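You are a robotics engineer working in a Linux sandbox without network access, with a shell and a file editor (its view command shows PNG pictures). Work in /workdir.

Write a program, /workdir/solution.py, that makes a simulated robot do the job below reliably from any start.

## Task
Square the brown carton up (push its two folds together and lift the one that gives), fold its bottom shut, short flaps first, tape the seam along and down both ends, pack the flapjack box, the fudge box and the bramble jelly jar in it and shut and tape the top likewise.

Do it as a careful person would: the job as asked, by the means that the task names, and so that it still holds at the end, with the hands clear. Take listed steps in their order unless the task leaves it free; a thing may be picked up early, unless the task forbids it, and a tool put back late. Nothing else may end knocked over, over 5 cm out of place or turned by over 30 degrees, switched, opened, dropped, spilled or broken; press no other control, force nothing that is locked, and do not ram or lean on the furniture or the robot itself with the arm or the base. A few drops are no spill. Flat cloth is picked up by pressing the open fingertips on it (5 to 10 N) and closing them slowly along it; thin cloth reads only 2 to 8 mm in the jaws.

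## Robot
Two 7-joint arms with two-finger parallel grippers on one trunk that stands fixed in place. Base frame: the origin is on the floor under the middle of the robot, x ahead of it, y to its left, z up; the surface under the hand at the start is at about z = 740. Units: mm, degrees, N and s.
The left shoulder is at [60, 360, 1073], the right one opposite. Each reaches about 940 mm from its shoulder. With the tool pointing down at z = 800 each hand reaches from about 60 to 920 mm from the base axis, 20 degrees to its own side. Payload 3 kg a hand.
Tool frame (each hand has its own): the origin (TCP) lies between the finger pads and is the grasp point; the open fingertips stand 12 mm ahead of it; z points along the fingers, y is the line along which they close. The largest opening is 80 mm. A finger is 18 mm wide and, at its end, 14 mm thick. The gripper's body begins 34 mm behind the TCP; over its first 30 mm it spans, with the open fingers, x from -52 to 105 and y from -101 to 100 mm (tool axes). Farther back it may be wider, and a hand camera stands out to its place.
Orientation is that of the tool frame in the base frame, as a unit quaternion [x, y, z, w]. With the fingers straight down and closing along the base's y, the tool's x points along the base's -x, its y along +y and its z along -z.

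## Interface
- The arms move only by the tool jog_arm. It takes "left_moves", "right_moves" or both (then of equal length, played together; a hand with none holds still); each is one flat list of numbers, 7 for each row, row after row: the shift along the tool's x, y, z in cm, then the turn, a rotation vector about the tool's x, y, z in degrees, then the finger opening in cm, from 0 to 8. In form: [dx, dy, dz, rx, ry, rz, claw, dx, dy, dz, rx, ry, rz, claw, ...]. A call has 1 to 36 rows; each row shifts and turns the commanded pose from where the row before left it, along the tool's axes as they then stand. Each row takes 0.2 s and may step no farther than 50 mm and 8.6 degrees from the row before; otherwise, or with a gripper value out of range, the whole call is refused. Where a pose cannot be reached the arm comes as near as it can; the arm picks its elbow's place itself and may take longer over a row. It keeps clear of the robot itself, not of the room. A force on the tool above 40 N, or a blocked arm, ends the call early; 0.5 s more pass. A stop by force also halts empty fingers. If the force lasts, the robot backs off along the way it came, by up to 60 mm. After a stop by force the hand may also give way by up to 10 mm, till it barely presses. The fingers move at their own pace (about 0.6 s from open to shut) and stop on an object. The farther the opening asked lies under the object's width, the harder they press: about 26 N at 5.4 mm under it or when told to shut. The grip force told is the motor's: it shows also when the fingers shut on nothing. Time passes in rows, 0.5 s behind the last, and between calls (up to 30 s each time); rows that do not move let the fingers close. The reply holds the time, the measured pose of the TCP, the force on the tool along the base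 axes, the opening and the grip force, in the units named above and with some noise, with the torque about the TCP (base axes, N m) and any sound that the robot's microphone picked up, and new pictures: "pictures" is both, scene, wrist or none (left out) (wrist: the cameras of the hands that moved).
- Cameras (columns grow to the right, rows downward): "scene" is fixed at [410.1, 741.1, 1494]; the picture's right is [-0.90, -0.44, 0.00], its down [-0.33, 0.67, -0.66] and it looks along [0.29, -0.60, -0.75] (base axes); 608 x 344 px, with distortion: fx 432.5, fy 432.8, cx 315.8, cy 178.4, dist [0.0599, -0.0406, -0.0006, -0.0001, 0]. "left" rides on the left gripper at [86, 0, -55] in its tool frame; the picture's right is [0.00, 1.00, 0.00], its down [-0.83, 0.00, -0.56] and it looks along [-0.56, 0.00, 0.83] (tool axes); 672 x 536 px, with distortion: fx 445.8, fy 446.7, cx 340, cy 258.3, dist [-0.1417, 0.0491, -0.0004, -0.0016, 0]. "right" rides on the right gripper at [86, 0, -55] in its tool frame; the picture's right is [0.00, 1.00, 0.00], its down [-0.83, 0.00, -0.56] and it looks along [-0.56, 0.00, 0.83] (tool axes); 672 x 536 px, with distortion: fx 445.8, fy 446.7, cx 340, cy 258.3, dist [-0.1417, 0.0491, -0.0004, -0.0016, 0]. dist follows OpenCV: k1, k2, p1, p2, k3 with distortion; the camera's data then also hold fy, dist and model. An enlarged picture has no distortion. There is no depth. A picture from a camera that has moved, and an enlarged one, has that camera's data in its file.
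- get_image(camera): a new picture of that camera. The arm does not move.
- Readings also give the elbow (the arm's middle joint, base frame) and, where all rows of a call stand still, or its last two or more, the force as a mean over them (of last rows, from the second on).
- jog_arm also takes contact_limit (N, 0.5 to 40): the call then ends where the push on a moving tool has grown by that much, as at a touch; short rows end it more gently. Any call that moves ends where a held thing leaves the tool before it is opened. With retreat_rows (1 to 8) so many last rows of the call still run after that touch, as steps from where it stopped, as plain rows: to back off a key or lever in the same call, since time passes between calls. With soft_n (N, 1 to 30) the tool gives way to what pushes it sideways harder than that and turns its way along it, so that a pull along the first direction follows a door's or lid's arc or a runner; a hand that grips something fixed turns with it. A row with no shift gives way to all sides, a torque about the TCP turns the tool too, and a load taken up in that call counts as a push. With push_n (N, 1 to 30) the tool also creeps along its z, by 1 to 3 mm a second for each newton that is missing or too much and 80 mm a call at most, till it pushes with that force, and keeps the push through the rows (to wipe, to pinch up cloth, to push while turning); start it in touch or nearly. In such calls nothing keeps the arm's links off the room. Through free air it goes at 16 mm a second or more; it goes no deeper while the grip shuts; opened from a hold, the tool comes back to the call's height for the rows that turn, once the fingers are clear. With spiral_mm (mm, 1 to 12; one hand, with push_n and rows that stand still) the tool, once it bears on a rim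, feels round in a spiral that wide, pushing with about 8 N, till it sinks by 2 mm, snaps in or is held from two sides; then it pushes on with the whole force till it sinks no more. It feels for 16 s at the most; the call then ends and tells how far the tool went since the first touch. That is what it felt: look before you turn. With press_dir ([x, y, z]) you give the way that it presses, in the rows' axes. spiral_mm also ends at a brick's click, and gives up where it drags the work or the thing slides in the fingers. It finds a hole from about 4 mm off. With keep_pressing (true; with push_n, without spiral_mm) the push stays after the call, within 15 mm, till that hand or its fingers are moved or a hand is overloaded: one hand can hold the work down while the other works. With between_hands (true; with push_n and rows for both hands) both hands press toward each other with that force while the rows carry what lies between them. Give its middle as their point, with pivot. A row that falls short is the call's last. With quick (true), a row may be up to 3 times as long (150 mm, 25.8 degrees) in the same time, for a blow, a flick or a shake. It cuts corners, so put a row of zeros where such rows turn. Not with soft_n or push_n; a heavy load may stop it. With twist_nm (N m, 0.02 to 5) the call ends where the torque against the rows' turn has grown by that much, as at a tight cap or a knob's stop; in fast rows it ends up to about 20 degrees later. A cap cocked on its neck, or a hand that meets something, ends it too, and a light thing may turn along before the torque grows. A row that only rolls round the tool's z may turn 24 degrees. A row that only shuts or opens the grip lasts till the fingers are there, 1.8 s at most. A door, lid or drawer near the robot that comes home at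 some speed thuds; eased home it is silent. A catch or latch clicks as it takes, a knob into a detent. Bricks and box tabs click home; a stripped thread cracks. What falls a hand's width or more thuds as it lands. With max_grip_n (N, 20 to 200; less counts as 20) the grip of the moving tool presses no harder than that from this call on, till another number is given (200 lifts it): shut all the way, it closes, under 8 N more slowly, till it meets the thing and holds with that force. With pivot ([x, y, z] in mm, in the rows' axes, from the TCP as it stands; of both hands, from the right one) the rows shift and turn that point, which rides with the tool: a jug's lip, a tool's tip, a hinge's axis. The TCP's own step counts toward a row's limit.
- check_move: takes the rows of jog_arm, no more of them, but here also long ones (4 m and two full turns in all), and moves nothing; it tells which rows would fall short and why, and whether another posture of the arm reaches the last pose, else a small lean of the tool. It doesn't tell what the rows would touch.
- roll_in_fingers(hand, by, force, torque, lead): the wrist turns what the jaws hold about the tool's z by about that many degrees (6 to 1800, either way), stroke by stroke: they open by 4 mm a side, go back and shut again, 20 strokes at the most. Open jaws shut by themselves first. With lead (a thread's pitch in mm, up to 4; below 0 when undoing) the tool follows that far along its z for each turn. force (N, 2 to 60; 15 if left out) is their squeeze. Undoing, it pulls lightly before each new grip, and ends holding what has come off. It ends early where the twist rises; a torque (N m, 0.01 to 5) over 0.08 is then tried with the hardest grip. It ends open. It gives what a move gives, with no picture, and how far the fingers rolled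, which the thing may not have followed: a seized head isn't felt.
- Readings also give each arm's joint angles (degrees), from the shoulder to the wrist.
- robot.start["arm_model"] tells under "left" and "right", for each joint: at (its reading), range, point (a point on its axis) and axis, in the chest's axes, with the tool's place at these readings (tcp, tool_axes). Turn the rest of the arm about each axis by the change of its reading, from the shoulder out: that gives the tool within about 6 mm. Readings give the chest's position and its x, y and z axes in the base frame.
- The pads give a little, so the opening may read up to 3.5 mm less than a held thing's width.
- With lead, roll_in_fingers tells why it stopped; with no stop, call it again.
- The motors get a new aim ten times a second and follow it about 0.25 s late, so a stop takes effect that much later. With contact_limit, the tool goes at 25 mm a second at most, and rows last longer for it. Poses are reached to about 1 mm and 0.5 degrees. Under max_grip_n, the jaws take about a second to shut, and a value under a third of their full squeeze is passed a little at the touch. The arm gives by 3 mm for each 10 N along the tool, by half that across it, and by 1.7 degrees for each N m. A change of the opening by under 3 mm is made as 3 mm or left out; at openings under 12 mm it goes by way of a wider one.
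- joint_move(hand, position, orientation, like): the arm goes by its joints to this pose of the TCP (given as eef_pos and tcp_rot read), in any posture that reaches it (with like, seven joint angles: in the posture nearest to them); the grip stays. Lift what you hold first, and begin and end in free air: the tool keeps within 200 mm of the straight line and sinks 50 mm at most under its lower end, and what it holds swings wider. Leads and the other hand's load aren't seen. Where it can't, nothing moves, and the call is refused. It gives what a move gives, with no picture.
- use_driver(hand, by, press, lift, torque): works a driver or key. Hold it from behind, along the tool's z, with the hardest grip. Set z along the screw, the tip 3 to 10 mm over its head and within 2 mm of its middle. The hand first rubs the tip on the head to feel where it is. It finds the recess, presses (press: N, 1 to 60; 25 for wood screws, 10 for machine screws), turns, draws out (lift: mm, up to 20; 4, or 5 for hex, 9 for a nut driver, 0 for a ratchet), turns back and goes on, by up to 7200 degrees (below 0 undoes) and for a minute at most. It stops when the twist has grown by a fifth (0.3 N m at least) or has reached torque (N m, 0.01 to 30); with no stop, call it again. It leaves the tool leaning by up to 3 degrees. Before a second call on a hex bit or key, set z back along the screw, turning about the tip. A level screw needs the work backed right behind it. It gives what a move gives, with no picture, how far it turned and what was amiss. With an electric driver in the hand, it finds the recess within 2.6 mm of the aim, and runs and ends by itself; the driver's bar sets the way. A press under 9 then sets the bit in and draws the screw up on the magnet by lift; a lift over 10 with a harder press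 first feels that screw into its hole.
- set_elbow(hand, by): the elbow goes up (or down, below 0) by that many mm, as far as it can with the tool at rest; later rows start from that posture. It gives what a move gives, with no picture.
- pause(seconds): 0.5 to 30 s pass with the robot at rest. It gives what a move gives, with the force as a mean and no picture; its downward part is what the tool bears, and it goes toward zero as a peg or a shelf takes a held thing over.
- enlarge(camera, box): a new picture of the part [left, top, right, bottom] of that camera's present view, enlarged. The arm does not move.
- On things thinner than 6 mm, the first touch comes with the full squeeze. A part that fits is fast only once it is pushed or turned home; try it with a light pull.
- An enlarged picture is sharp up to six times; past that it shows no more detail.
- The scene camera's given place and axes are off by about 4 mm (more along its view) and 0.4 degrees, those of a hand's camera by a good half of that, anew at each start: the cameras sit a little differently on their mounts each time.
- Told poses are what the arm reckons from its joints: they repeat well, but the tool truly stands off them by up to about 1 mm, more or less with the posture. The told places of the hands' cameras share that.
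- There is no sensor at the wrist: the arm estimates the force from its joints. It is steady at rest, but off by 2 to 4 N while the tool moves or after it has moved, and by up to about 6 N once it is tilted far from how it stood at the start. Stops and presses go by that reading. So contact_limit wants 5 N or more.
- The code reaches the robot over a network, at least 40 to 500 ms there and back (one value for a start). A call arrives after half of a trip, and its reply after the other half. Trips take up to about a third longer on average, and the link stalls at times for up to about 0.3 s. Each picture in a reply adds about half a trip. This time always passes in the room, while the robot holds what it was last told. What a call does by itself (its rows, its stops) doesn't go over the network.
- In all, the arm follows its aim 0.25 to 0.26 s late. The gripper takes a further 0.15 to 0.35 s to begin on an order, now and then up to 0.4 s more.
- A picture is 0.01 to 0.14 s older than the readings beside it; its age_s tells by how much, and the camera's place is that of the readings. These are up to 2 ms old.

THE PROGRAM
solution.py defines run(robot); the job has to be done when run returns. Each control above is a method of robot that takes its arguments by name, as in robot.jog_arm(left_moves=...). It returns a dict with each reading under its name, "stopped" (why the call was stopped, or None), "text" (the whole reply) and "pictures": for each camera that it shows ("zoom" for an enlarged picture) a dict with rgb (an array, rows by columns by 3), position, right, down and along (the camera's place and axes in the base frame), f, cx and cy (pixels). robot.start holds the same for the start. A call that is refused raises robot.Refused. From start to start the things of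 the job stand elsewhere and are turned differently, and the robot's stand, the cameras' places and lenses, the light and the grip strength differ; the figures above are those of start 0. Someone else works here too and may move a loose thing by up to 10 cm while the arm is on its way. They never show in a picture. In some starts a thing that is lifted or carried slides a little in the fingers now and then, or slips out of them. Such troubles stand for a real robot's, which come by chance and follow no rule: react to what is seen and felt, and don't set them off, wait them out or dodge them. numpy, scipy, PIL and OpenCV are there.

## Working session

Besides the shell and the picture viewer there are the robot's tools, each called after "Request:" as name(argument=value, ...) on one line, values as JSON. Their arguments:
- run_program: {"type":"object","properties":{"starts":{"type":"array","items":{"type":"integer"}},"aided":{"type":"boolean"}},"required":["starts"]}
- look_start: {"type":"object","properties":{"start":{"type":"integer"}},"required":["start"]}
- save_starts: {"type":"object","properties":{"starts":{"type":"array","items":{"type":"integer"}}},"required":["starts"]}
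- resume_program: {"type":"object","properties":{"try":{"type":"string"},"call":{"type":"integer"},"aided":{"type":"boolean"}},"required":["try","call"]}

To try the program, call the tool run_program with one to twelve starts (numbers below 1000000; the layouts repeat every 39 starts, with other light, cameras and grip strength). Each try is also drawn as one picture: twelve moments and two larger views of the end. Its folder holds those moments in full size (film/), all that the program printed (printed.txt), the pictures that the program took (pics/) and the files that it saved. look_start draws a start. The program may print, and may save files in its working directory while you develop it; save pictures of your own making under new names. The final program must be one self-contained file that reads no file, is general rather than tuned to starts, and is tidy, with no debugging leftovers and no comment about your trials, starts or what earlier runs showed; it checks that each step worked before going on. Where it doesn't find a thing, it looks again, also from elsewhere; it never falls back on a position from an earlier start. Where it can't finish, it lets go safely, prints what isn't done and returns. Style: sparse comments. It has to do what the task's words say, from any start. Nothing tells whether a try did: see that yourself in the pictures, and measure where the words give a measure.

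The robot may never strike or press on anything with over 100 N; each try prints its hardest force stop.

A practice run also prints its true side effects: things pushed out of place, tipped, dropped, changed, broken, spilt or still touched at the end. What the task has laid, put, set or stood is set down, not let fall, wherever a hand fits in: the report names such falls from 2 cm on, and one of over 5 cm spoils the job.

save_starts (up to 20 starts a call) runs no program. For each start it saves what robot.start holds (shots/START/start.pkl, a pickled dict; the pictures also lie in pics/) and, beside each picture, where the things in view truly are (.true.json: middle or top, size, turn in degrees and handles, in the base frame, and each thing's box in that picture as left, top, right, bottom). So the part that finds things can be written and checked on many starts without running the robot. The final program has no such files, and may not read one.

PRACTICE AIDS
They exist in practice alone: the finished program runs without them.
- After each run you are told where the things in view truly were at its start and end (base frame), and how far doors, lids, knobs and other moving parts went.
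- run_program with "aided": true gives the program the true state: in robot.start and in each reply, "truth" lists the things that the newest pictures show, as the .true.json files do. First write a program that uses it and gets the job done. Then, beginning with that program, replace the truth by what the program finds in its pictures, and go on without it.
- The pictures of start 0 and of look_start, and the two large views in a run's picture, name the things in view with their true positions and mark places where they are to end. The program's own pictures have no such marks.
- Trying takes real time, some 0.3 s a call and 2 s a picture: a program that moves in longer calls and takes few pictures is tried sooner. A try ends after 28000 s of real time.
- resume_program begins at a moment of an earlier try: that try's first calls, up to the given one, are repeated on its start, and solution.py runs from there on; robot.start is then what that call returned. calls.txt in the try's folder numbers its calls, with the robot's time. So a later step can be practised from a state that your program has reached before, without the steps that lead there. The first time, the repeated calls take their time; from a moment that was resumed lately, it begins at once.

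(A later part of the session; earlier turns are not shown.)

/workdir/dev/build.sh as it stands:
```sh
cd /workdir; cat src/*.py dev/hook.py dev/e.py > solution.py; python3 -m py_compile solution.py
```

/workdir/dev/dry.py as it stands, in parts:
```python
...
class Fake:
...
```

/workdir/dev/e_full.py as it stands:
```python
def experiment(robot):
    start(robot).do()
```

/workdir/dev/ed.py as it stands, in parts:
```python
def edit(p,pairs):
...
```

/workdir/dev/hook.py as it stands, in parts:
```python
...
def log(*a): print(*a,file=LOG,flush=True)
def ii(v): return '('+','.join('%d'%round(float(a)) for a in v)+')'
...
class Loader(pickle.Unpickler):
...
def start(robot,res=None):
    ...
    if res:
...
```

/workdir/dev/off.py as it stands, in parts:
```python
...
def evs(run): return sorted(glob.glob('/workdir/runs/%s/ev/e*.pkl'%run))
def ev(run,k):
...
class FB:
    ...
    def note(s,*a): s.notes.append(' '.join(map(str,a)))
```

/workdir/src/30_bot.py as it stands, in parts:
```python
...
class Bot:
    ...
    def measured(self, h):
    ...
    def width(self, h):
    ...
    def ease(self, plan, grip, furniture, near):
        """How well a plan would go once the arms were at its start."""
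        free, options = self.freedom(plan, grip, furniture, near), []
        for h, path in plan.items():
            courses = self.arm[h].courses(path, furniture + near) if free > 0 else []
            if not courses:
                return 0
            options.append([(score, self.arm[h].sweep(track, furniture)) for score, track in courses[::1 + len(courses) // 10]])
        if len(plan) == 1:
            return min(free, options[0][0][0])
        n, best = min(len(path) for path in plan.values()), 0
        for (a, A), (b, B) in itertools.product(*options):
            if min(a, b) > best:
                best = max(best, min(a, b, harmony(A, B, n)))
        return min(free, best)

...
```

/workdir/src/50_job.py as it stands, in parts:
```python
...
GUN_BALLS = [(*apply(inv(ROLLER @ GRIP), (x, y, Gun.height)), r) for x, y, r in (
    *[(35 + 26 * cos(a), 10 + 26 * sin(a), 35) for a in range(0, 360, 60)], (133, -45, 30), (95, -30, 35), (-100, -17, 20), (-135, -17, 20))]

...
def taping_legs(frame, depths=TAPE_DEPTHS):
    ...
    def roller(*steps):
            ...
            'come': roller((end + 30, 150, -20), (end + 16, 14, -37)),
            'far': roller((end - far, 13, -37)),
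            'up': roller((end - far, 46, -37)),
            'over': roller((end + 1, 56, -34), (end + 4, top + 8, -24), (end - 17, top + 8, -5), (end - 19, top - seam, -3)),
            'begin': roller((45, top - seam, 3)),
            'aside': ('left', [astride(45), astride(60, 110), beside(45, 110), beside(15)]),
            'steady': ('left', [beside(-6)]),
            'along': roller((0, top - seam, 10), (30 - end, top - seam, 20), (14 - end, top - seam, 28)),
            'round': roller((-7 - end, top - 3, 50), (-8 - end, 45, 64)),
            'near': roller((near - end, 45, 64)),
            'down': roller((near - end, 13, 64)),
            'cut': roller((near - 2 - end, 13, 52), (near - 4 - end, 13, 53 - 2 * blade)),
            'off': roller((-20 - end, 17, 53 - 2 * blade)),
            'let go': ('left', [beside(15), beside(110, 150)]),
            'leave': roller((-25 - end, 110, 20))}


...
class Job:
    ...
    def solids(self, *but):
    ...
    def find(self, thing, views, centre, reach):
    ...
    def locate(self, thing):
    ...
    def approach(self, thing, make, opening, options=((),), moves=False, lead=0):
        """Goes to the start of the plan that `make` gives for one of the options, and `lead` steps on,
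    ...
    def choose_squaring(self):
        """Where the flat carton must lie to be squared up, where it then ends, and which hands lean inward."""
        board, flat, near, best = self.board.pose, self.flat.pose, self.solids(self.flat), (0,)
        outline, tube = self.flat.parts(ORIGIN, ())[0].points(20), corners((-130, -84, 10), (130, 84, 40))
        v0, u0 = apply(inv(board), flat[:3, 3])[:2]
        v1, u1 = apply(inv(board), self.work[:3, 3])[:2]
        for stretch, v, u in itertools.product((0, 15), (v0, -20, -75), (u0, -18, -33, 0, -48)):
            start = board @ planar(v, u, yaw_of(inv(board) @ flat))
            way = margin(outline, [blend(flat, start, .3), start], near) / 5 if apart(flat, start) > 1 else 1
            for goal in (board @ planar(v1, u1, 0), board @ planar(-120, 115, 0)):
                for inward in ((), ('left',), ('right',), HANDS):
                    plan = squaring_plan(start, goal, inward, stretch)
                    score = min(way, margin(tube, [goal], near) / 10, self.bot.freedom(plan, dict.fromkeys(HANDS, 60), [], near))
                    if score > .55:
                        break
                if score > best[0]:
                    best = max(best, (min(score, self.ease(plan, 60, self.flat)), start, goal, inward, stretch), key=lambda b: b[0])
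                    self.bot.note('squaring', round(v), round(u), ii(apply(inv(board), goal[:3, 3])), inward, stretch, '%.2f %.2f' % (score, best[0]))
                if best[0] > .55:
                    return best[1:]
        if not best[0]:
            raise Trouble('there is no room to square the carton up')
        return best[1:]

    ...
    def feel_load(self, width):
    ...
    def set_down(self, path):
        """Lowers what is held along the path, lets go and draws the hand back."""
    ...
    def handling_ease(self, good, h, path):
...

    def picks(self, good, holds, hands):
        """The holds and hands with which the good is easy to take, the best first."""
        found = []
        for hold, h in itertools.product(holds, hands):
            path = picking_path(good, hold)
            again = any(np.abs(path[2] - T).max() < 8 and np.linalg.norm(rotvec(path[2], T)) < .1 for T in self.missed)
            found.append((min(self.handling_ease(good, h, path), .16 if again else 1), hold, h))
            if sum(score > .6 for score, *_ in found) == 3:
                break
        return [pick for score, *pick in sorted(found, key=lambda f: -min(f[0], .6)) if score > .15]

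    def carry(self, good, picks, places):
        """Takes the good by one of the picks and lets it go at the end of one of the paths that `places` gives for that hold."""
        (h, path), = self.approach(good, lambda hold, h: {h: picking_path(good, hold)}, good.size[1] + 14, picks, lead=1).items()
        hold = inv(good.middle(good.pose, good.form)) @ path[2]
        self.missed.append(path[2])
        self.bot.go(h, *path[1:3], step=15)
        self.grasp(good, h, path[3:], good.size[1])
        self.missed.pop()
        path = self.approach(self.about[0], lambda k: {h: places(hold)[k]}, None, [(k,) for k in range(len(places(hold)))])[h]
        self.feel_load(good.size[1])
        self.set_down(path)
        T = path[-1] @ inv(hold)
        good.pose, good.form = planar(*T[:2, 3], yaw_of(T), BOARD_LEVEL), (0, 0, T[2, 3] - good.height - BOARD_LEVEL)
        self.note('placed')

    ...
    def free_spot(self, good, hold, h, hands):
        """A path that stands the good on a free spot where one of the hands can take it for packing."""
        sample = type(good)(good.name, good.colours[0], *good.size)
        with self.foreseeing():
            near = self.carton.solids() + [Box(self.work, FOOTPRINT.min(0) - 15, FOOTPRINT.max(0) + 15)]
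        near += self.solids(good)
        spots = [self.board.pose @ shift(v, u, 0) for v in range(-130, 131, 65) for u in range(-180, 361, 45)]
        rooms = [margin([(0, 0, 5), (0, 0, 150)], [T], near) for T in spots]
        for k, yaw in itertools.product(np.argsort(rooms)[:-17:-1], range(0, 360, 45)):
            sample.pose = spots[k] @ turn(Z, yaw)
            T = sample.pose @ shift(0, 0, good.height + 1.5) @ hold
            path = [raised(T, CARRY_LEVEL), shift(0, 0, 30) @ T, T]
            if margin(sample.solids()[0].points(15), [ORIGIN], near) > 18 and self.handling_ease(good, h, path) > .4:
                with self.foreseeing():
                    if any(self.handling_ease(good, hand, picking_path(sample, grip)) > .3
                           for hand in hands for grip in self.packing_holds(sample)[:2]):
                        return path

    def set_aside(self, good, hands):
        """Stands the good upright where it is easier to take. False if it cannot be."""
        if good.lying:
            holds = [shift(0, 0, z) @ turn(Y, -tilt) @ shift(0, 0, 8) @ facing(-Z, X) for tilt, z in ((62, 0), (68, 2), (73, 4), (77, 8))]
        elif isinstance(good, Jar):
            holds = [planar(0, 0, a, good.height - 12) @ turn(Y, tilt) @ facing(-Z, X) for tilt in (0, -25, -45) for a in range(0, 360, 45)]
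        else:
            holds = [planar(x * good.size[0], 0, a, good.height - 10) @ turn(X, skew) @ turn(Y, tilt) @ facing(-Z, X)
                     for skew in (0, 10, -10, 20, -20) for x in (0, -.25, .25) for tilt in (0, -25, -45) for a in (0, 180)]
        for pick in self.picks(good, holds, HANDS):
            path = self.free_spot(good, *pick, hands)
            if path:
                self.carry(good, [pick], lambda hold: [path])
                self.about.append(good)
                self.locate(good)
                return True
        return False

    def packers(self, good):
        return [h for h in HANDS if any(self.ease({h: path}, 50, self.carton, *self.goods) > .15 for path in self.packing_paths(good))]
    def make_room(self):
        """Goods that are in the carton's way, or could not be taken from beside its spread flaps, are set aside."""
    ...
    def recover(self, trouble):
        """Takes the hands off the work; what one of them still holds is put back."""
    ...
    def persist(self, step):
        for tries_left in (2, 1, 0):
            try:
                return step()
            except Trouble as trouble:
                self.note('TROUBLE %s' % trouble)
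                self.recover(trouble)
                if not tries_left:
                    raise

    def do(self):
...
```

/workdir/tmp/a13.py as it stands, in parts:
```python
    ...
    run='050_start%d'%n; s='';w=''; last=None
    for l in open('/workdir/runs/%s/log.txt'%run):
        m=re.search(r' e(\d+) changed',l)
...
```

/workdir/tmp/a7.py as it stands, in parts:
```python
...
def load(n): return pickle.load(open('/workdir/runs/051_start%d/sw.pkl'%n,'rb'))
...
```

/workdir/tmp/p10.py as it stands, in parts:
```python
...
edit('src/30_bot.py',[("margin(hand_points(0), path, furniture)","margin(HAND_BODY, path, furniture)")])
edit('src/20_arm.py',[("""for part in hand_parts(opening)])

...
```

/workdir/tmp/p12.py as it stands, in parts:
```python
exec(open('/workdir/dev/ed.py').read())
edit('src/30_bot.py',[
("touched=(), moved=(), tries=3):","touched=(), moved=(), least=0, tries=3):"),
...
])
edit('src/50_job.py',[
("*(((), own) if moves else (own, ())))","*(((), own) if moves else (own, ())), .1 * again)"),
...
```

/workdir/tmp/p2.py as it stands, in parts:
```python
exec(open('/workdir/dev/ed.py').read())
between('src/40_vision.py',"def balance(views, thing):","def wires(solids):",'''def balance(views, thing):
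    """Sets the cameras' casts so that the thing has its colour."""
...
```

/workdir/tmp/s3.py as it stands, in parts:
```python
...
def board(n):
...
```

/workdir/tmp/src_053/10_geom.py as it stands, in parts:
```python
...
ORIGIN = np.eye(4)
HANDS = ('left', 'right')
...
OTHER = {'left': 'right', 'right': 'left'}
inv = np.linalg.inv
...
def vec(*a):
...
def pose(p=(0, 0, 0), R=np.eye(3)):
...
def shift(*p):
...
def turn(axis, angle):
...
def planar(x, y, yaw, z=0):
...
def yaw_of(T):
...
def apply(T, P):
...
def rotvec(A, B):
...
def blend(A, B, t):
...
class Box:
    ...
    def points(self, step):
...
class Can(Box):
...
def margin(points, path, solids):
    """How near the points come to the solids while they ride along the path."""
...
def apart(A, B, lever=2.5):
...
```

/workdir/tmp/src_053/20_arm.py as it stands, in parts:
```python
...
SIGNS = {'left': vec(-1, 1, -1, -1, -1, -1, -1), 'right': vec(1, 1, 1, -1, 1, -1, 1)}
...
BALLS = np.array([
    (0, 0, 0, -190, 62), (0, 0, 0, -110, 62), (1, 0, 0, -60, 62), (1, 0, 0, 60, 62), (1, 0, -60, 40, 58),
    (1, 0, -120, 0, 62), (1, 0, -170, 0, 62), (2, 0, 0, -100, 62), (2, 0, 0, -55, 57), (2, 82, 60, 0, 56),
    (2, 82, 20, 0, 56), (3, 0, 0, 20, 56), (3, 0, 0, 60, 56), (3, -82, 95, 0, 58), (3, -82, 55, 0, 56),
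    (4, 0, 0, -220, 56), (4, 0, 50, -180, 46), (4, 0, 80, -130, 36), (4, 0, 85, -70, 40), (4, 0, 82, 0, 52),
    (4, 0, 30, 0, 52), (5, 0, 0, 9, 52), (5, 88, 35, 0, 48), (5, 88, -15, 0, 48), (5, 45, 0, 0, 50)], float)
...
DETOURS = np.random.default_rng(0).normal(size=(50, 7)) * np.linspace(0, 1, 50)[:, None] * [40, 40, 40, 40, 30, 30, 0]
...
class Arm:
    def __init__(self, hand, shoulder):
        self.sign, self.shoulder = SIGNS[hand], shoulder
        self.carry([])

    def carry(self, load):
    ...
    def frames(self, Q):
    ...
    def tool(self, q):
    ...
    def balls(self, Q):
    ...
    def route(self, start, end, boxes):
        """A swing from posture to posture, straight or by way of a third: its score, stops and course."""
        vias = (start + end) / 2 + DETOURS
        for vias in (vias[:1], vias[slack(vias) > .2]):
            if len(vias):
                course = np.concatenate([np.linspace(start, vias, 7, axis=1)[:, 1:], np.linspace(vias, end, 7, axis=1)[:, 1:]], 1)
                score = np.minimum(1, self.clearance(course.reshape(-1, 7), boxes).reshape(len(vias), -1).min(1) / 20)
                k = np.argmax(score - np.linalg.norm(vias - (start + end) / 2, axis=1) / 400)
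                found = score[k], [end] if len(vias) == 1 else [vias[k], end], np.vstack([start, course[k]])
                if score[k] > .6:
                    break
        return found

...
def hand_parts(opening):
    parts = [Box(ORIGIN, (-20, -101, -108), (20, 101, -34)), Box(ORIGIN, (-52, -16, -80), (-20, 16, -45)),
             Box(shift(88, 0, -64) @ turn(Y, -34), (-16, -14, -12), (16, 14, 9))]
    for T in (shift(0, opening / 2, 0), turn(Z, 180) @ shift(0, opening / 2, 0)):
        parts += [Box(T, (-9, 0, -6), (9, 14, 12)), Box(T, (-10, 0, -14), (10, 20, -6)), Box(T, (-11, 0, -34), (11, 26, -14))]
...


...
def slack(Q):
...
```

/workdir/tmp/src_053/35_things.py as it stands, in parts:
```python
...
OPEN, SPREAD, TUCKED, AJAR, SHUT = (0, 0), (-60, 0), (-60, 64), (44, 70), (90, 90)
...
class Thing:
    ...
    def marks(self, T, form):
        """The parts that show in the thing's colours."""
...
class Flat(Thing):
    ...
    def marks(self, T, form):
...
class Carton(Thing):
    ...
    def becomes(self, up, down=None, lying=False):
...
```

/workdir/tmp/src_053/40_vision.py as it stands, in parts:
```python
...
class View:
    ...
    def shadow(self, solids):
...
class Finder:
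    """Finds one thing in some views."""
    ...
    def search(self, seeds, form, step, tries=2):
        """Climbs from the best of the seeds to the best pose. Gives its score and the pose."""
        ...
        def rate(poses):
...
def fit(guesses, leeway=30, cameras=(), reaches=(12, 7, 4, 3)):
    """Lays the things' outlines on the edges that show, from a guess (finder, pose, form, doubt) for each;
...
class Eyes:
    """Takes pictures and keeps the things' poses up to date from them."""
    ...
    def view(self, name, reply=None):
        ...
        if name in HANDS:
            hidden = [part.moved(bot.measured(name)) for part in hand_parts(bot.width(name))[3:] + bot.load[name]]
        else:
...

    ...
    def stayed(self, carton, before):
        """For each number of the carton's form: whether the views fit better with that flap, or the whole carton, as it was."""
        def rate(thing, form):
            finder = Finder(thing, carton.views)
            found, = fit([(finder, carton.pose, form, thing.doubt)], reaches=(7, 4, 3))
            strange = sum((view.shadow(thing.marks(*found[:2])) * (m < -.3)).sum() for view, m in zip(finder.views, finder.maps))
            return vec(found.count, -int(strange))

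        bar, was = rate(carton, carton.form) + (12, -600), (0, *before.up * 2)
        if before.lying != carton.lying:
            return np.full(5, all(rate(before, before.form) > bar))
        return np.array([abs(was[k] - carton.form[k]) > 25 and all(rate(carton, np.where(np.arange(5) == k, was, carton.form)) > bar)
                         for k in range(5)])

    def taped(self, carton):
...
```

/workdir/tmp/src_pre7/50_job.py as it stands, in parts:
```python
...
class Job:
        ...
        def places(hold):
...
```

View /workdir/tmp/a.png

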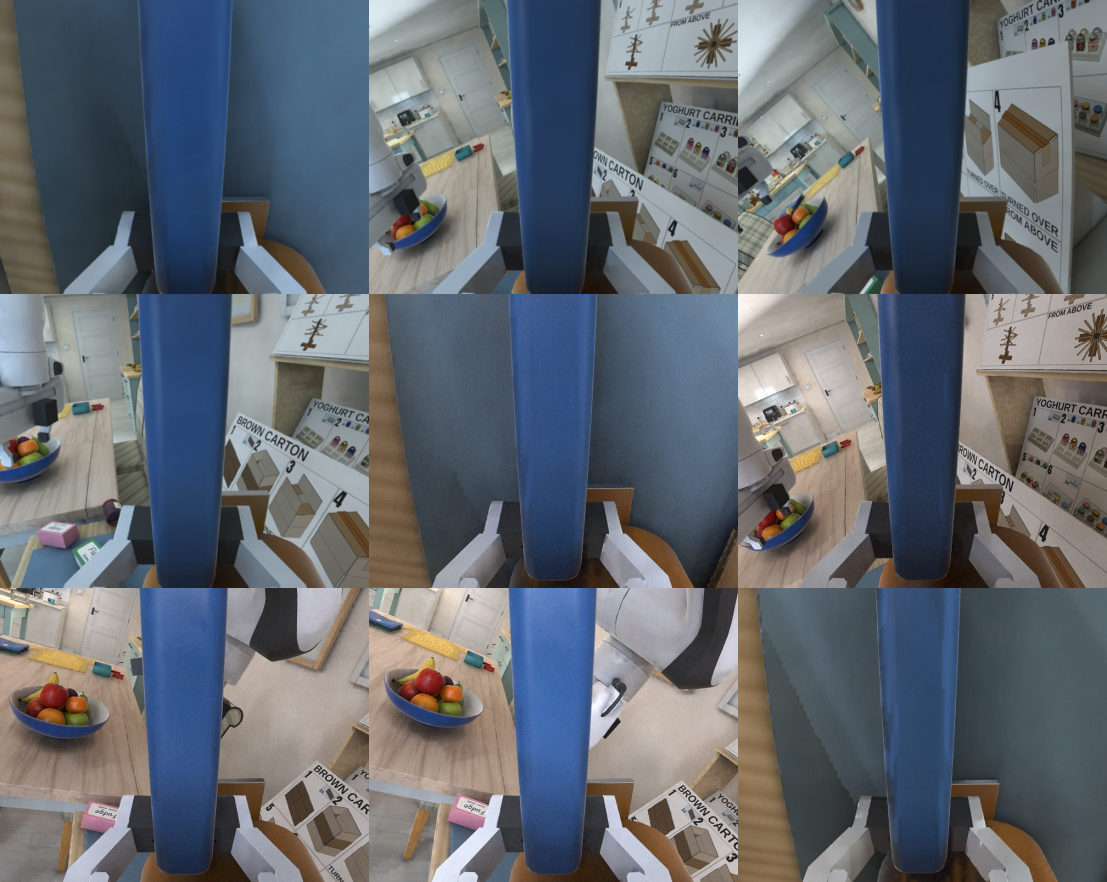

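```bash
cd /workdir; cp dev/e_full.py dev/e.py; awk '/^== 3 /,/^== 4/' runs/055_start62/log.txt | grep -v "squaring.*0.00$" | sed 's/ l e(.*|/ |/' | cut -c1-220 | head -24; echo; awk '/^== 3 /,/^== 4/' runs/055_start61/log.txt | grep -v "squaring.*0.00$" | sed 's/ l e(.*|/ |/' | cut -c1-200 | head -24; sed -n 70,95p dev/dry.py
```

```text
== 3 square_up call 31 real 286 cpu 138
    squaring -75 -14 (-120,115,0) () 15 2.92 0.57
    ready 1 [0.0, 1.0] [('r',)]
    33 e10 confirm flat carton 3.5 0.6 1.00 136 3.7 135 err(0.2,1.3,-0.2)  
35 119s pressed | br(0,99,2) ba(0,-60,11) -135.0 0 lw=2 rw=2
    ready 1 [0.0, 1.0] [('l',)]
    ready 0 [1.0] [('r',)]
    41 e11 find flat carton ['0.2 0.84 707'] err(1.8,1.3,0.1)  
    squaring -72 -14 (-120,115,0) () 15 1.00 0.57
    ready 0 [0.57] [('l',), ('r', '(51,34,-55,160,18,67,-72)', '(82,70,-94,162,80,72,-124)')]
  ! 43 joint_move stopped (right hand): the force on the tool passed its limit at 40 N (the readings are from after the stop); t {}
43 138s TROUBLE a move was stopped (right hand): the force on the tool passed its limit at 40 N (the readings are from after the stop) | br(-74,100,2) ba(-73,-60,11) -135.0 0 lw=2 rw=2
    squaring -72 -14 (-120,115,0) () 15 1.00 0.57
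    ready 0 [0.57] [('l',), ('r', '(82,70,-94,162,80,72,-124)')]
    astray 16
    49 e12 confirm flat carton 1.2 0.3 0.88 260 1.2 265 err(1.8,1.3,0.1)  
51 156s lift | br(-74,104,14) ba(-73,-57,24) -135.0 6 lw=8 rw=8
52 164s open | br(-122,205,117) ba(-122,41,134) -134.0 82 lw=88 rw=88
54 171s over | br(-122,130,91) ba(-120,-32,84) 46.0 135 lw=133 rw=133
    ready 0 [1.0] [('l',)]
    ready 0 [0.87] [('r', '(141,66,-145,168,69,85,-77)', '(147,78,-145,163,42,80,-34)')]
    astray 12
    61 e13 find carton ['0.4 0.67 459'] err(1.2,1.8,-0.2) moved 22 (2,0,0,0,-1)
61 197s squared | br(-124,217,118) ba(-121,53,119) -134.0 88 lw=88 rw=88

== 3 square_up call 52 real 378 cpu 150
    squaring -75 -15 (-120,115,0) () 15 3.20 0.38
    squaring -75 -18 (-104,130,0) () 15 2.78 0.38
    squaring -75 -18 (-120,115,0) () 15 2.78 0.38
    squaring -75 -33 (-104,130,0) () 15 0.94 0.38
    squaring -75 -33 (-120,115,0) () 15 0.94 0.38
    squaring -75 0 (-104,130,0) () 15 3.69 0.38
    squaring -75 0 (-120,115,0) () 15 3.69 0.38
    squaring -75 -48 (-104,130,0) ('right',) 15 1.03 0.38
    squaring -75 -48 (-120,115,0) ('right',) 15 1.03 0.38
    ready 1 [0.0, 0.99] [('r',)]
    54 e12 confirm flat carton 3.7 0.6 1.00 145 3.8 146 err(-0.5,0.2,-0.2)  
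56 170s pressed | br(1,100,2) ba(1,-60,11) -135.0 0 lw=2 rw=2
    ready 1 [0.0, 1.0] [('l',)]
    ready 0 [1.0] [('r',)]
    62 e13 find flat carton ['0.2 0.91 754'] err(0.8,0.1,0.1)  
    squaring -71 -47 (-120,115,0) ('right',) 15 1.00 0.38
    squaring -71 -18 (-104,130,0) () 15 2.75 0.38
    squaring -71 -18 (-120,115,0) () 15 2.75 0.38
    squaring -71 -33 (-104,130,0) () 15 0.89 0.38
    squaring -71 -33 (-120,115,0) () 15 0.89 0.38
    squaring -71 0 (-104,130,0) () 15 3.69 0.38
    squaring -71 0 (-120,115,0) () 15 3.69 0.38
    squaring -71 -48 (-104,130,0) ('right',) 15 0.99 0.38
    if th.pose is None:
        th.pose,th.form=d_truth(th)
        if isinstance(th,Jar): th.lies(th.form[1]>45)
    elif isinstance(th,Jar): th.lies(th.form[1]>45)
    if isinstance(th,Carton) and RNG: th.pose=th.pose@planar(*RNG.normal(size=3)*(2,2,.9))
    th.views=views
    return True
def d_find_board(j):
    j.board.pose=d_truth(j.board)[0]; j.flat.pose=d_truth(j.flat)[0]; return []
class DFinder:
    def __init__(s,th,*a): s.thing=th
    def search(s,seeds,*a): return 1,seeds[0]
if not os.environ.get('SEE'):
    Eyes.view=lambda self,name,reply=None: self.bot.call('get_image',camera=name) and name
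    Job.find_board=d_find_board; Finder=DFinder; balance=lambda *a:None; fit=lambda g,**k:[Fit(x[1],(),1,1,99) for x in g]
Eyes.find=d_find; Eyes.unmoved=Eyes.taped=Eyes.shows=lambda *a:True
Eyes.stayed=lambda *a:np.zeros(5,bool)
spy=lambda name:None
_grasp,_holds=Job.grasp,Bot.holds
def grasp(self,thing,h,lift,width,*a): self.bot.robot.obj[h]=width; return _grasp(self,thing,h,lift,width,*a)
def holds(self,h,solids=(),balls=()):
    if not solids: self.robot.obj[h]=0
    return _holds(self,h,solids,balls)
Job.grasp,Bot.holds=grasp,holds
if __name__=='__main__':
    N=int(sys.argv[1]); run(Fake(N)); print(''.join(l for l in open('log.txt') if 'heard' not in l))
```

```bash
cd /workdir; awk '/^== 3 /,0' runs/055_start61/log.txt | grep -v "squaring" | sed 's/ l e(.*|/ |/' | cut -c1-200 | tail -n +9 | head -24; sed -n 40,46p runs/055_start62/calls.txt; cat > tmp/c9.py <<'E'
exec(open('/workdir/dev/off.py').read())
run='055_start62'; DEV['run']=run
n,step,aim,opening,T,d,cams=Loader(open('/workdir/runs/%s/st/3.pkl'%run,'rb')).load()
B=d['board'].pose; print(ii(B[:3,3]),yaw_of(B))
arm=Arm('right',vec(60,-360,1073))
for q in ((51,34,-55,160,18,67,-72),(82,70,-94,162,80,72,-124)):
    q=vec(*q); print(ii(apply(inv(B),arm.tool(q)[:3,3])),ii(arm.tool(q)[:3,3]),'elbow',ii(apply(inv(B),arm.frames(q)[0,3,:3,3])),ii(arm.frames(q)[0,3,:3,3]))
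e=ev(run,11); v=e['args'][0][1]; print(ii(v.pose[:3,3]))
E
python3 tmp/c9.py; grep -A3 "^  ! 43" runs/055_start62/log.txt | cut -c1-330
```

```text
    astray 19
    NO 67 e14 confirm flat carton 18.9 0.8 0.21 57 29.4 219 err(0.7,7.4,9.1)  
    ready 1 [0.0, 0.29, 0.0, 0.0, 0.0, 0.0, 0.0, 0.0, 0.0, 0.0] [('l',)]
    ready 9 [0.46, 0.0, 0.32, 0.0, 0.45, 0.51, 0.44, 0.0, 0.41, 0.63] [('r',)]
    astray 35
    ready 0 [1.0] [('r',)]
    72 e15 find flat carton ['0.2 0.77 644'] err(0.4,-0.6,0.2) moved 16 
    ready 0 [0.0] None
    ready 0 [1.0] [('l',)]
    ready 1 [0.09, 0.99] [('r',)]
    ready 0 [0.0] None
74 214s TROUBLE the arms have no way to their next move | br(-55,60,2) ba(-79,-99,11) -144.0 0 lw=2 rw=2
    ready 1 [0.0, 1.0] [('r', '(93,69,-96,148,73,75,-1)')]
    astray 13
    78 e16 confirm flat carton 2.3 0.6 0.99 147 2.4 145 err(0.4,-0.6,0.2)  
80 232s pressed | br(-55,60,2) ba(-79,-99,11) -144.0 0 lw=2 rw=2
    ready 0 [0.0, 0.0, 0.0, 0.0, 0.0, 0.0, 0.0, 0.0, 0.0, 0.0] None
    ready 0 [1.0] [('l',)]
    ready 1 [0.09, 0.99] [('r',)]
    ready 1 [0.0, 1.0] [('l',)]
    ready 0 [0.99] [('r',)]
    88 e17 find flat carton ['0.2 0.81 686'] err(0.2,-0.1,-0.1)  
88 246s TROUBLE there is no room to square the carton up | br(-55,94,2) ba(-81,-65,11) -144.0 0 lw=2 rw=2
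90 256s TROUBLE there is no room to square the carton up | br(-55,94,2) ba(-81,-65,11) -144.0 0 lw=2 rw=2
40 128.4 s jog_arm
41 128.6 s get_image
42 135.1 s jog_arm
43 137.8 s joint_move
44 140.2 s jog_arm
45 142.7 s jog_arm
46 147.6 s jog_arm
(537,-428,752) -45.026323013253574
(-245,-266,50) (176,-443,802) elbow (-341,-67,557) (248,-235,1309)
(-71,-194,125) (349,-515,877) elbow (-497,-4,434) (183,-79,1186)
(287,-418,1158)
  ! 43 joint_move stopped (right hand): the force on the tool passed its limit at 40 N (the readings are from after the stop); t {}
43 138s TROUBLE a move was stopped (right hand): the force on the tool passed its limit at 40 N (the readings are from after the stop) l e(1,1,0) F(-2,-2,0) r e(0,0,0) F(1,0,3) | br(-74,100,2) ba(-73,-60,11) -135.0 0 lw=2 rw=2
    squaring -72 -14 (-104,115,0) () 0 1.00 0.00
    squaring -72 -14 (-120,115,0) () 0 1.00 0.00
```

```bash
cd /workdir; sh dev/build.sh; grep -n "ready" runs/055_start53/log.txt | awk -F: '$1>0' | sed -n 1,0p; cat > tmp/b9.py <<'E'
import sys; sys.argv=['x','53']; __name__='lib'
exec(open('/workdir/dev/dry.py').read())
N=53%39
DEV['cameras']=collections.defaultdict(Camera)
load_view=lambda *a:None
j=start(Fake(N),('055_start53',11)); DEV['skip']=0
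b=j.bot
for h in HANDS: b.aim[h]=b.measured(h)
B=j.board.pose
for g in j.goods: print(g.name,ii(apply(inv(B),g.pose[:3,3])),round(yaw_of(inv(B)@g.pose)))
_fs=Job.free_spot
def fs(self,good,hold,h,hands):
    t=time.time(); p=_fs(self,good,hold,h,hands); print('spot',h,p and ii(apply(inv(B),p[-1][:3,3])),p and ii(p[-1][:3,3]),p and p[-1][:3,:3].round(1).tolist(),p and j.handling_ease(good,h,p),'%.0fs'%(time.time()-t)); return p
Job.free_spot=fs
try: j.make_room()
except Trouble as t: print(t)
print(open('log.txt').read()[-2500:])
E
timeout 250 python3 tmp/b9.py | cut -c1-260
```

```text
2:    ready 1 [0.0, 1.0] [('l',)]
flapjack box (19,358,0) 96
fudge box (-146,301,0) -72
bramble jelly jar (143,328,0) 20
spot left (-130,-180,28) (298,-468,780) [[0.5, -0.7, 0.5], [-0.5, -0.7, -0.5], [0.7, 0.0, -0.7]] 1.0 0s
    room flapjack box 36 ['left', 'right'] False
    room fudge box 5 ['left', 'right'] True
    ready 0 [1.0] [('l',)]
    ready 0 [1.0] [('l',)]
180 16s fudge box 48.0 0.0 l e(0,0,0) F(0,0,0) r e(0,0,0) F(0,0,0) | br(1,100,2) ba(1,-60,11) -135.0 0 lw=2 rbf=90 rw=89
    ready 0 [0.0] None
  WHY freedom 5.18
  WHY left 1.00 (97,52,-32,71,-4,24,-138) clear (76,76,76) slack (47,25,20) q4 (71,63,59) miss (0,0,0)
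  WHY ways [('0.95', 1), ('0.81', 1), ('1.00', 2), ('1.00', 2), ('0.96', 2), ('0.80', 2), ('0.58', 2), ('0.34', 2), ('0.22', 2)]
  WHY    now (20,32,16,90,42,61,75) clear now 68 at start 76
    ready 0 [1.0] [('l',)]
    ready 1 [0.55, 1.0] [('r',)]
    ready 0 [0.25] [('l', '(67,49,14,67,-57,35,-113)')]
  ?? call 184 arm gap -13 bad 0 (22,3) left 6 (71,69,5,57,-66,25,-99) 0
  ?? call 185 arm gap 8 bad 0 (22,1) left 3 (72,74,4,53,-66,24,-99) 0
185 27s down l e(0,0,0) F(0,0,0) r e(0,0,0) F(0,0,0) | br(1,100,2) ba(1,-60,11) -135.0 0 lw=2 rbf=90 rw=89
  ?? call 186 arm gap 9 bad 0 (22,1) left 0 (72,74,4,53,-66,24,-99) 0
  ?? call 188 arm gap -13 bad 0 (22,3) left 0 (71,69,5,57,-66,25,-99) 0
188 31s placed l e(0,0,0) F(0,0,0) r e(0,0,0) F(0,0,0) | br(1,100,2) ba(1,-60,11) -135.0 0 lw=2 rbf=90 rw=89
    ready 1 [0.0, 0.82] [('l', '(51,51,29,72,-20,52,-21)')]
    room bramble jelly jar 135 ['right'] False
```

```bash
cd /workdir; for n in 62 70 77 53 60; do echo "= $n"; awk '/^== 8 /,/^== 9/' runs/055_start$n/log.txt | sed 's/ l e([^)]*) F([^)]*)//; s/ | .*//; s/the right upper arm leant on something/UPPER/' | grep -v "e[0-9][0-9]* \|tape gun" | awk '/station/{s=$0;next} /hold/{if(s)print s; print p; s=""} /along/{on=1} /put back|TROUBLE/{on=0; c++} on&&c<1{print} /ready/{p=$0}' | cut -c1-150 | head -16; done
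```

```text
= 62
    ready 0 [0.31] [('l',), ('r',)]
150 412s along r e(0,1,3) F(1,-1,7)
  ! 151 jog_arm  {'UPPER, up to 8 N': ''}
  ! 152 jog_arm  {'UPPER, up to 7 N': ''}
152 418s deeper r e(0,1,0) F(-1,0,-1)
153 419s deeper r e(1,0,1) F(0,0,-2)
154 420s deeper r e(0,1,0) F(0,-1,-1)
155 421s near r e(0,1,0) F(-1,-1,-1)
156 422s down r e(0,1,0) F(1,0,-1)
157 425s deeper r e(0,0,1) F(0,-1,-2)
158 426s deeper r e(0,1,1) F(-1,-1,-2)
  ! 159 jog_arm  {'heard': 'snap'}
159 427s cut r e(0,0,1) F(-2,0,-3)
    ready 0 [0.8] [('r',)]
165 438s down r e(0,1,1) F(0,0,2)
    ready 0 [0.36] [('l',), ('r',)]
= 70
    station (-82,130,0) 42 10 0.66
    ready 0 [0.37] [('l',), ('r',)]
192 531s along r e(0,0,4) F(1,0,12)
  ! 193 jog_arm  {'UPPER, up to 10 N': ''}
  ! 194 jog_arm  {'UPPER, up to 10 N': ''}
194 538s deeper r e(0,0,0) F(-3,-1,-1)
  ! 195 jog_arm  {'heard': 'rip'}
195 539s near r e(-1,0,1) F(-3,-2,-1)
  ! 196 jog_arm  {'heard': 'rip'}
196 540s down r e(-1,0,1) F(-3,0,0)
  ! 197 jog_arm  {'heard': 'snap'}
197 543s cut r e(-1,0,0) F(-3,0,-1)
    ready 0 [0.77] [('r',)]
203 556s down r e(-1,0,0) F(0,-1,0)
= 77
    station (-82,115,0) 42 5 0.58
    ready 0 [0.34] [('l',), ('r',)]
159 404s along r e(0,1,3) F(0,0,10)
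  ! 160 jog_arm  {'UPPER, up to 8 N': ''}
  ! 161 jog_arm  {'UPPER, up to 8 N': ''}
161 410s deeper r e(0,1,1) F(0,0,1)
162 410s deeper r e(-1,1,1) F(-3,-1,1)
  ! 163 jog_arm  {'heard': 'rip'}
163 411s near r e(-1,1,0) F(-6,-1,1)
  ! 164 jog_arm  {'heard': 'rip'}
164 412s down r e(-1,1,1) F(-5,-1,2)
  ! 165 jog_arm  {'heard': 'snap'}
165 415s cut r e(-1,0,1) F(-1,-2,0)
    ready 0 [0.51] [('r', '(-42,-24,0,166,45,101,10)', '(-41,-26,-6,147,-4,72,-4)')]
172 426s down r e(-1,0,0) F(2,-2,-2)
= 53
    ready 0 [0.31] [('l',), ('r',)]
128 345s along r e(0,1,4) F(1,-1,9)
  ! 130 jog_arm  {'heard': 'rip'}
130 350s near r e(-2,1,0) F(-7,1,-1)
  ! 131 jog_arm  {'heard': 'rip'}
131 352s down r e(-1,0,1) F(-6,0,0)
  ! 132 jog_arm  {'heard': 'snap'}
132 355s cut r e(0,1,1) F(-5,0,0)
    ready 0 [0.9] [('r',)]
138 366s down r e(-1,0,1) F(0,0,-3)
= 60
    station (-104,130,0) 48 5 0.66
    ready 0 [0.22] [('l',), ('r',)]
205 507s along r e(0,1,3) F(1,2,9)
  ! 206 jog_arm  {'UPPER, up to 8 N': ''}
  ! 207 jog_arm  {'UPPER, up to 5 N': ''}
207 513s deeper r e(0,1,0) F(-1,0,0)
208 514s deeper r e(1,1,1) F(-1,0,0)
209 515s deeper r e(0,1,1) F(-2,-1,0)
210 516s near r e(0,0,1) F(-1,0,0)
211 517s down r e(0,1,1) F(-1,0,1)
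212 520s deeper r e(0,0,0) F(0,1,0)
213 521s deeper r e(1,1,0) F(0,0,0)
214 522s deeper r e(0,1,1) F(0,0,1)
  ! 215 jog_arm  {'heard': 'snap'}
215 523s cut r e(-1,0,1) F(-3,0,3)
    ready 0 [0.56] [('r', '(-41,-24,-6,146,-4,72,-4)')]
```

```bash
cd /workdir; cat > tmp/p1.py <<'E'
import sys; sys.path.insert(0,'dev')
from ed import edit
edit('src/20_arm.py',[
("""    parts = [Box(ORIGIN, (-20, -101, -108), (20, 101, -34)), Box(ORIGIN, (-52, -16, -80), (-20, 16, -45)),
             Box(shift(88, 0, -64) @ turn(Y, -34), (-16, -14, -12), (16, 14, 9))]
""","""    parts = [Box(ORIGIN, (-20, -101, -75), (20, 101, -34)), Box(ORIGIN, (-34, -101, -128), (34, 101, -75)),
             Box(ORIGIN, (-52, -16, -80), (-20, 16, -45)), Box(shift(88, 0, -64) @ turn(Y, -34), (-16, -14, -12), (16, 14, 9))]
"""),
("""        self.sign, self.shoulder = SIGNS[hand], shoulder
""","""        self.sign, self.shoulder = SIGNS[hand], shoulder
        self.column = Can(shift(shoulder), 140, -330, 130)
"""),
("""        vias = (start + end) / 2 + DETOURS
        for vias in (vias[:1], vias[slack(vias) > .2]):
""","""        vias = (start + end) / 2 + DETOURS
        heights = self.balls(np.vstack([start, end, vias]))[:, len(BALLS):, 2].min(1)
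        for vias in (vias[:1], vias[(slack(vias) > .2) & (heights[2:] > min(*heights[:2], 1000))]):
"""),
])
edit('src/30_bot.py',[
("""            courses = self.arm[h].courses(path, furniture + near) if free > 0 else []
""","""            other = [] if OTHER[h] in plan else [self.arm[OTHER[h]].column]
            courses = self.arm[h].courses(path, furniture + near + other) if free > 0 else []
"""),
])
edit('src/40_vision.py',[
("hand_parts(bot.width(name))[3:]","hand_parts(bot.width(name))[4:]"),
("""        def rate(thing, form):
            finder = Finder(thing, carton.views)
            found, = fit([(finder, carton.pose, form, thing.doubt)], reaches=(7, 4, 3))
            strange = sum((view.shadow(thing.marks(*found[:2])) * (m < -.3)).sum() for view, m in zip(finder.views, finder.maps))
            return vec(found.count, -int(strange))

        bar, was = rate(carton, carton.form) + (12, -600), (0, *before.up * 2)
        if before.lying != carton.lying:
            return np.full(5, all(rate(before, before.form) > bar))
        return np.array([abs(was[k] - carton.form[k]) > 25 and all(rate(carton, np.where(np.arange(5) == k, was, carton.form)) > bar)
                         for k in range(5)])
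""","""        def outline(thing, form):
            found, = fit([(Finder(thing, carton.views), carton.pose, form, thing.doubt)], reaches=(7, 4, 3))
            return found.count, np.array([view.shadow(thing.marks(*found[:2])) for view in carton.views]) > 0

        def fits_better(thing, form):
            other_count, other = outline(thing, form)
            added = evidence[other & ~covered & (np.array([view.weight for view in carton.views]) > .5)]
            self.bot.note('%d' % (other_count - count), len(added), '%.2f;' % np.append(added, 0).mean())
            return other_count > count + (15 if len(added) > 500 else 50) and added.sum() >= .6 * len(added)

        (count, covered), was = outline(carton, carton.form), (0, *before.up * 2)
        evidence = np.array(Finder(carton, carton.views).maps)
        if before.lying != carton.lying:
            return np.full(5, fits_better(before, before.form))
        return np.array([abs(was[k] - carton.form[k]) > 25 and fits_better(carton, np.where(np.arange(5) == k, was, carton.form))
                         for k in range(5)])
"""),
])
edit('src/50_job.py',[
("(-100, -17, 20), (-135, -17, 20))]","(-100, -17, 27), (-138, -17, 33))]"),
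("""'round': roller((-7 - end, top - 3, 50), (-8 - end, 45, 64)),
            'near': roller((near - end, 45, 64)),
            'down': roller((near - end, 13, 64)),""","""'round': roller((-7 - end, top - 3, 48), (-8 - end, 45, 58)),
            'near': roller((near - end, 45, 58)),
            'down': roller((near - end, 13, 58)),"""),
("""        for stretch, v, u in itertools.product((0, 15), (v0, -20, -75), (u0, -18, -33, 0, -48)):
            start = board @ planar(v, u, yaw_of(inv(board) @ flat))
            way = margin(outline, [blend(flat, start, .3), start], near) / 5 if apart(flat, start) > 1 else 1
""","""        order = -1 if abs(yaw_of(board)) > 25 else 1
        for stretch, v, u in itertools.product((0, 15)[::order], (v0, *(-20, -75)[::order]), (u0, -18, -33, 0, -48)):
            start = flat if (v, u) == (v0, u0) else board @ planar(v, u, 0)
            way = 1 if start is flat else margin(outline, [blend(flat, start, .3), start], near) / 5
"""),
("""            if margin(sample.solids()[0].points(15), [ORIGIN], near) > 18 and self.handling_ease(good, h, path) > .4:
""","""            free = margin(sample.solids()[0].points(15), [ORIGIN], near) > 18
            if free and not self.has_missed(T) and self.handling_ease(good, h, path) > .4:
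"""),
("""            again = any(np.abs(path[2] - T).max() < 8 and np.linalg.norm(rotvec(path[2], T)) < .1 for T in self.missed)
            found.append((min(self.handling_ease(good, h, path), .16 if again else 1), hold, h))
""","""            found.append((min(self.handling_ease(good, h, path), .16 if self.has_missed(path[2]) else 1), hold, h))
"""),
("""    def picks(self, good, holds, hands):
""","""    def has_missed(self, T):
        return any(np.abs(T - miss).max() < 8 and np.linalg.norm(rotvec(T, miss)) < .1 for miss in self.missed)

    def picks(self, good, holds, hands):
"""),
("""        self.missed.pop()
        path = self.approach(self.about[0], lambda k: {h: places(hold)[k]}, None, [(k,) for k in range(len(places(hold)))])[h]
        self.feel_load(good.size[1])
        self.set_down(path)
""","""        self.missed[-1] = places(hold)[0][-1]
        path = self.approach(self.about[0], lambda k: {h: places(hold)[k]}, None, [(k,) for k in range(len(places(hold)))])[h]
        self.feel_load(good.size[1])
        self.set_down(path)
        self.missed.pop()
"""),
("""                    self.locate(good)
                    self.set_aside(good, hands)

""","""                    self.locate(good)
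                    with contextlib.suppress(NoWay):
                        self.persist(partial(self.set_aside, good, hands))

"""),
("""        for tries_left in (2, 1, 0):
            try:
                return step()
            except Trouble as trouble:
                self.note('TROUBLE %s' % trouble)
                self.recover(trouble)
                if not tries_left:
                    raise
""","""        \"\"\"A step is tried three times, and more often if things only slip.\"\"\"
        patience = 6
        while True:
            try:
                return step()
            except Trouble as trouble:
                self.note('TROUBLE %s' % trouble)
                self.recover(trouble)
                patience -= 1 if isinstance(trouble, Dropped) else 2
                if patience <= 0:
                    raise
"""),
])
E
python3 tmp/p1.py; cat > tmp/c8.py <<'E'
exec(open('/workdir/dev/off.py').read())
import re
for run in ('055_start51','055_start67','055_start64','055_start70','055_start96'):
    last=None
    for f in evs(run):
        line=[l for l in open('/workdir/runs/%s/log.txt'%run) if ' e%d '%int(f[-7:-4]) in l][0]
        if not re.search(r'e\d+ +\(\d,\d',line): continue
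        e=ev(run,f); c,before=e['thing'],e['args'][0]
        ey=Eyes(FB(),e['board']); r=Eyes.stayed(ey,c,before); s='%s %s %s %s'%(run[-2:],c.up,ii(r),' '.join(ey.bot.notes))
        if not c.lying and c.up!=SHUT and not(c.up==OPEN and 0):
            nxt={OPEN:SPREAD,SPREAD:TUCKED,TUCKED:AJAR,AJAR:SHUT}[c.up]; d=copy.copy(c); d.becomes(nxt); ey.bot.notes=[]
            if ey.find(d,c.views,c.pose,[120,120]): ey.bot.notes=[]; r=Eyes.stayed(ey,d,c); s+=' || true fail %s %s'%(ii(r),' '.join(ey.bot.notes))
            else: s+=' || not seen'
        print(s,flush=True)
E
timeout 280 python3 tmp/c8.py
```

```text
51 (0, 0) (0,0,0,0,0) -424 15516 -0.35; || true fail (0,1,0,1,0) 26 6806 0.61; 20 2313 0.70;
51 (-60, 0) (0,0,0,0,0) -111 8526 -0.18; -38 2930 0.08; || true fail (0,0,1,0,0) 23 23552 0.86; 77 1248 0.03;
51 (-60, 64) (0,0,0,0,0) -17 20035 0.29; 14 802 -0.08; || true fail (0,0,0,1,0) 92 19735 0.35; 54 11934 0.93;
51 (44, 70) (0,0,0,0,0) -20 15597 -0.10; -60 17255 -0.03; || true fail (0,0,0,1,0) 22 11003 0.54; 31 8073 0.69;
51 (90, 90) (0,0,0,0,0) -81 10673 0.25; -12 8319 0.01;
51 (90, 90) (0,0,0,0,0) -339 13517 -0.63;
51 (0, 0) (0,0,0,0,0) -309 38413 -0.05; || true fail (0,0,0,1,0) 66 2989 0.22; 37 2268 0.84;
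51 (-60, 0) (0,0,0,0,0) -97 6120 -0.08; -12 2724 0.45; || true fail (0,0,1,0,0) 56 23150 0.86; 31 770 -0.22;
51 (-60, 64) (0,0,0,0,0) -4 18297 0.45; 31 720 -0.59; || true fail (0,0,0,1,0) 59 17866 0.22; 33 13200 0.92;
51 (-60, 64) (0,0,0,0,0) -16 18160 0.45; 21 673 -0.56; || true fail (0,0,0,1,0) 80 16742 0.19; 41 13474 0.91;
51 (-60, 64) (0,0,0,0,0) 6 18375 0.46; 32 402 -0.56; || true fail (0,0,0,1,0) 79 17889 0.22; 40 13167 0.91;
67 (0, 0) (0,0,0,0,0) -443 12547 -0.27; || true fail (0,1,0,0,0) 27 6196 0.68; 4 2321 0.73;
67 (-60, 0) (0,0,0,0,0) -117 9007 -0.48; -28 2732 -0.02; || true fail (0,0,1,0,0) 19 23707 0.76; 84 957 0.05;
67 (-60, 64) (0,0,0,0,0) -36 19827 0.29; 19 522 -0.21; || true fail (0,0,0,1,0) 94 19363 0.35; 74 13700 0.84;
67 (-60, 64) (0,0,0,0,0) -39 18592 0.29; 25 544 -0.23; || true fail (0,0,0,1,0) 91 19411 0.34; 80 13880 0.82;
67 (-60, 64) (0,0,0,0,0) -49 19921 0.28; 17 521 -0.07; || true fail (0,0,0,1,0) 100 19327 0.36; 92 13604 0.82;
64 (0, 0) (0,0,0,0,0) -416 14868 -0.39; || true fail (0,0,0,1,0) 63 12812 0.28; 20 2202 0.75;
64 (-60, 0) (0,0,0,0,0) -115 9228 -0.34; -46 2436 -0.03; || true fail (0,0,0,0,0) 10 23299 0.47; 79 662 -0.06;
64 (-60, 64) (0,0,0,0,0) -17 20006 0.31; 25 458 -0.18; || true fail (0,0,0,1,0) 96 18984 0.07; 72 14220 0.81;
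64 (-60, 64) (0,0,0,0,0) -35 19776 0.34; 22 525 -0.18; || true fail (0,0,0,1,0) 65 18782 0.06; 83 14169 0.82;
64 (-60, 64) (0,0,0,0,0) -16 19832 0.32; 16 433 -0.25; || true fail (0,0,0,1,0) 70 18789 0.06; 82 13729 0.82;
70 (0, 0) (0,0,0,0,0) -294 15692 -0.43; || true fail (0,1,0,0,0) 93 2612 0.68; 29 333 0.25;
70 (-60, 0) (0,0,0,0,0) -83 2968 -0.08; -49 6054 0.26; || true fail (0,0,0,0,1) 31 19432 0.20; 61 9732 0.88;
70 (-60, 64) (0,0,0,0,0) -98 20297 -0.07; -68 9246 -0.53; || true fail (0,0,0,1,0) 151 22639 0.51; 73 32207 0.86;
70 (44, 70) (0,0,0,0,0) -170 23172 -0.29; -127 31331 -0.27; || true fail (0,1,0,1,0) 73 5485 0.74; 83 10580 0.83;
70 (90, 90) (0,0,0,0,0) -77 5456 -0.36; -2 10537 0.28;
70 (90, 90) (0,0,0,0,0) -304 22780 -0.78;
70 (0, 0) (0,0,0,0,0) -311 35212 -0.24; || true fail (0,1,0,1,0) 63 1756 0.62; 41 2582 0.89;
70 (-60, 0) (0,0,0,0,0) -43 2162 -0.49; -53 7269 0.29; || true fail (0,0,0,0,1) 59 19510 0.14; 56 9514 0.91;
70 (-60, 64) (0,0,0,0,0) -6 10183 -0.63; -61 10249 -0.61; || true fail (0,0,0,1,0) 140 27931 0.39; 73 32248 0.88;
70 (44, 70) (0,0,0,0,0) -162 28674 -0.60; -166 36584 -0.66; || true fail (0,1,0,0,0) 95 5523 0.64; 103 10467 0.52;
70 (90, 90) (0,0,0,0,0) -14 5436 -0.74; 23 10328 -0.74;
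96 (0, 0) (0,0,0,0,0) -385 13336 -0.39; || true fail (0,1,0,0,0) 61 5803 0.64; 43 3801 0.29;
96 (-60, 0) (0,0,0,0,0) -103 8497 -0.32; -54 2818 -0.05; || true fail (0,0,1,0,1) 20 23030 0.63; 97 3593 0.61;
96 (-60, 64) (0,0,0,0,0) -5 24180 0.27; -32 579 -0.22; || true fail (0,0,0,1,0) 104 20033 0.42; 94 19670 0.89;
96 (44, 70) (0,0,0,0,0) -22 19919 -0.22; -85 19007 -0.12; || true fail (0,0,0,0,0) -2 11665 0.47; 35 7943 0.50;
96 (90, 90) (0,0,0,0,0) -30 11439 0.19; -68 7542 0.02;
96 (90, 90) (0,0,0,0,0) -398 14815 -0.55;
96 (0, 0) (0,0,0,0,0) -266 38296 -0.06; || true fail (0,0,0,0,0) 46 2407 0.31; 46 3976 0.18;
96 (-60, 0) (0,0,0,0,0) -61 3793 0.08; -38 2614 0.23; || true fail (0,0,1,0,0) 40 22900 0.75; 55 2678 0.45;
96 (-60, 64) (0,0,0,0,0) 2 23152 0.46; 15 4185 -0.69; || true fail (0,0,0,1,0) 57 18630 0.30; 69 20036 0.86;
96 (44, 70) (0,0,0,0,0) -107 22606 -0.52; -72 18194 -0.55; || true fail (0,0,0,0,0) 37 11238 0.44; 9 7232 0.54;
96 (90, 90) (0,0,0,0,0) 2 578 0.30; -32 3288 0.54;
```

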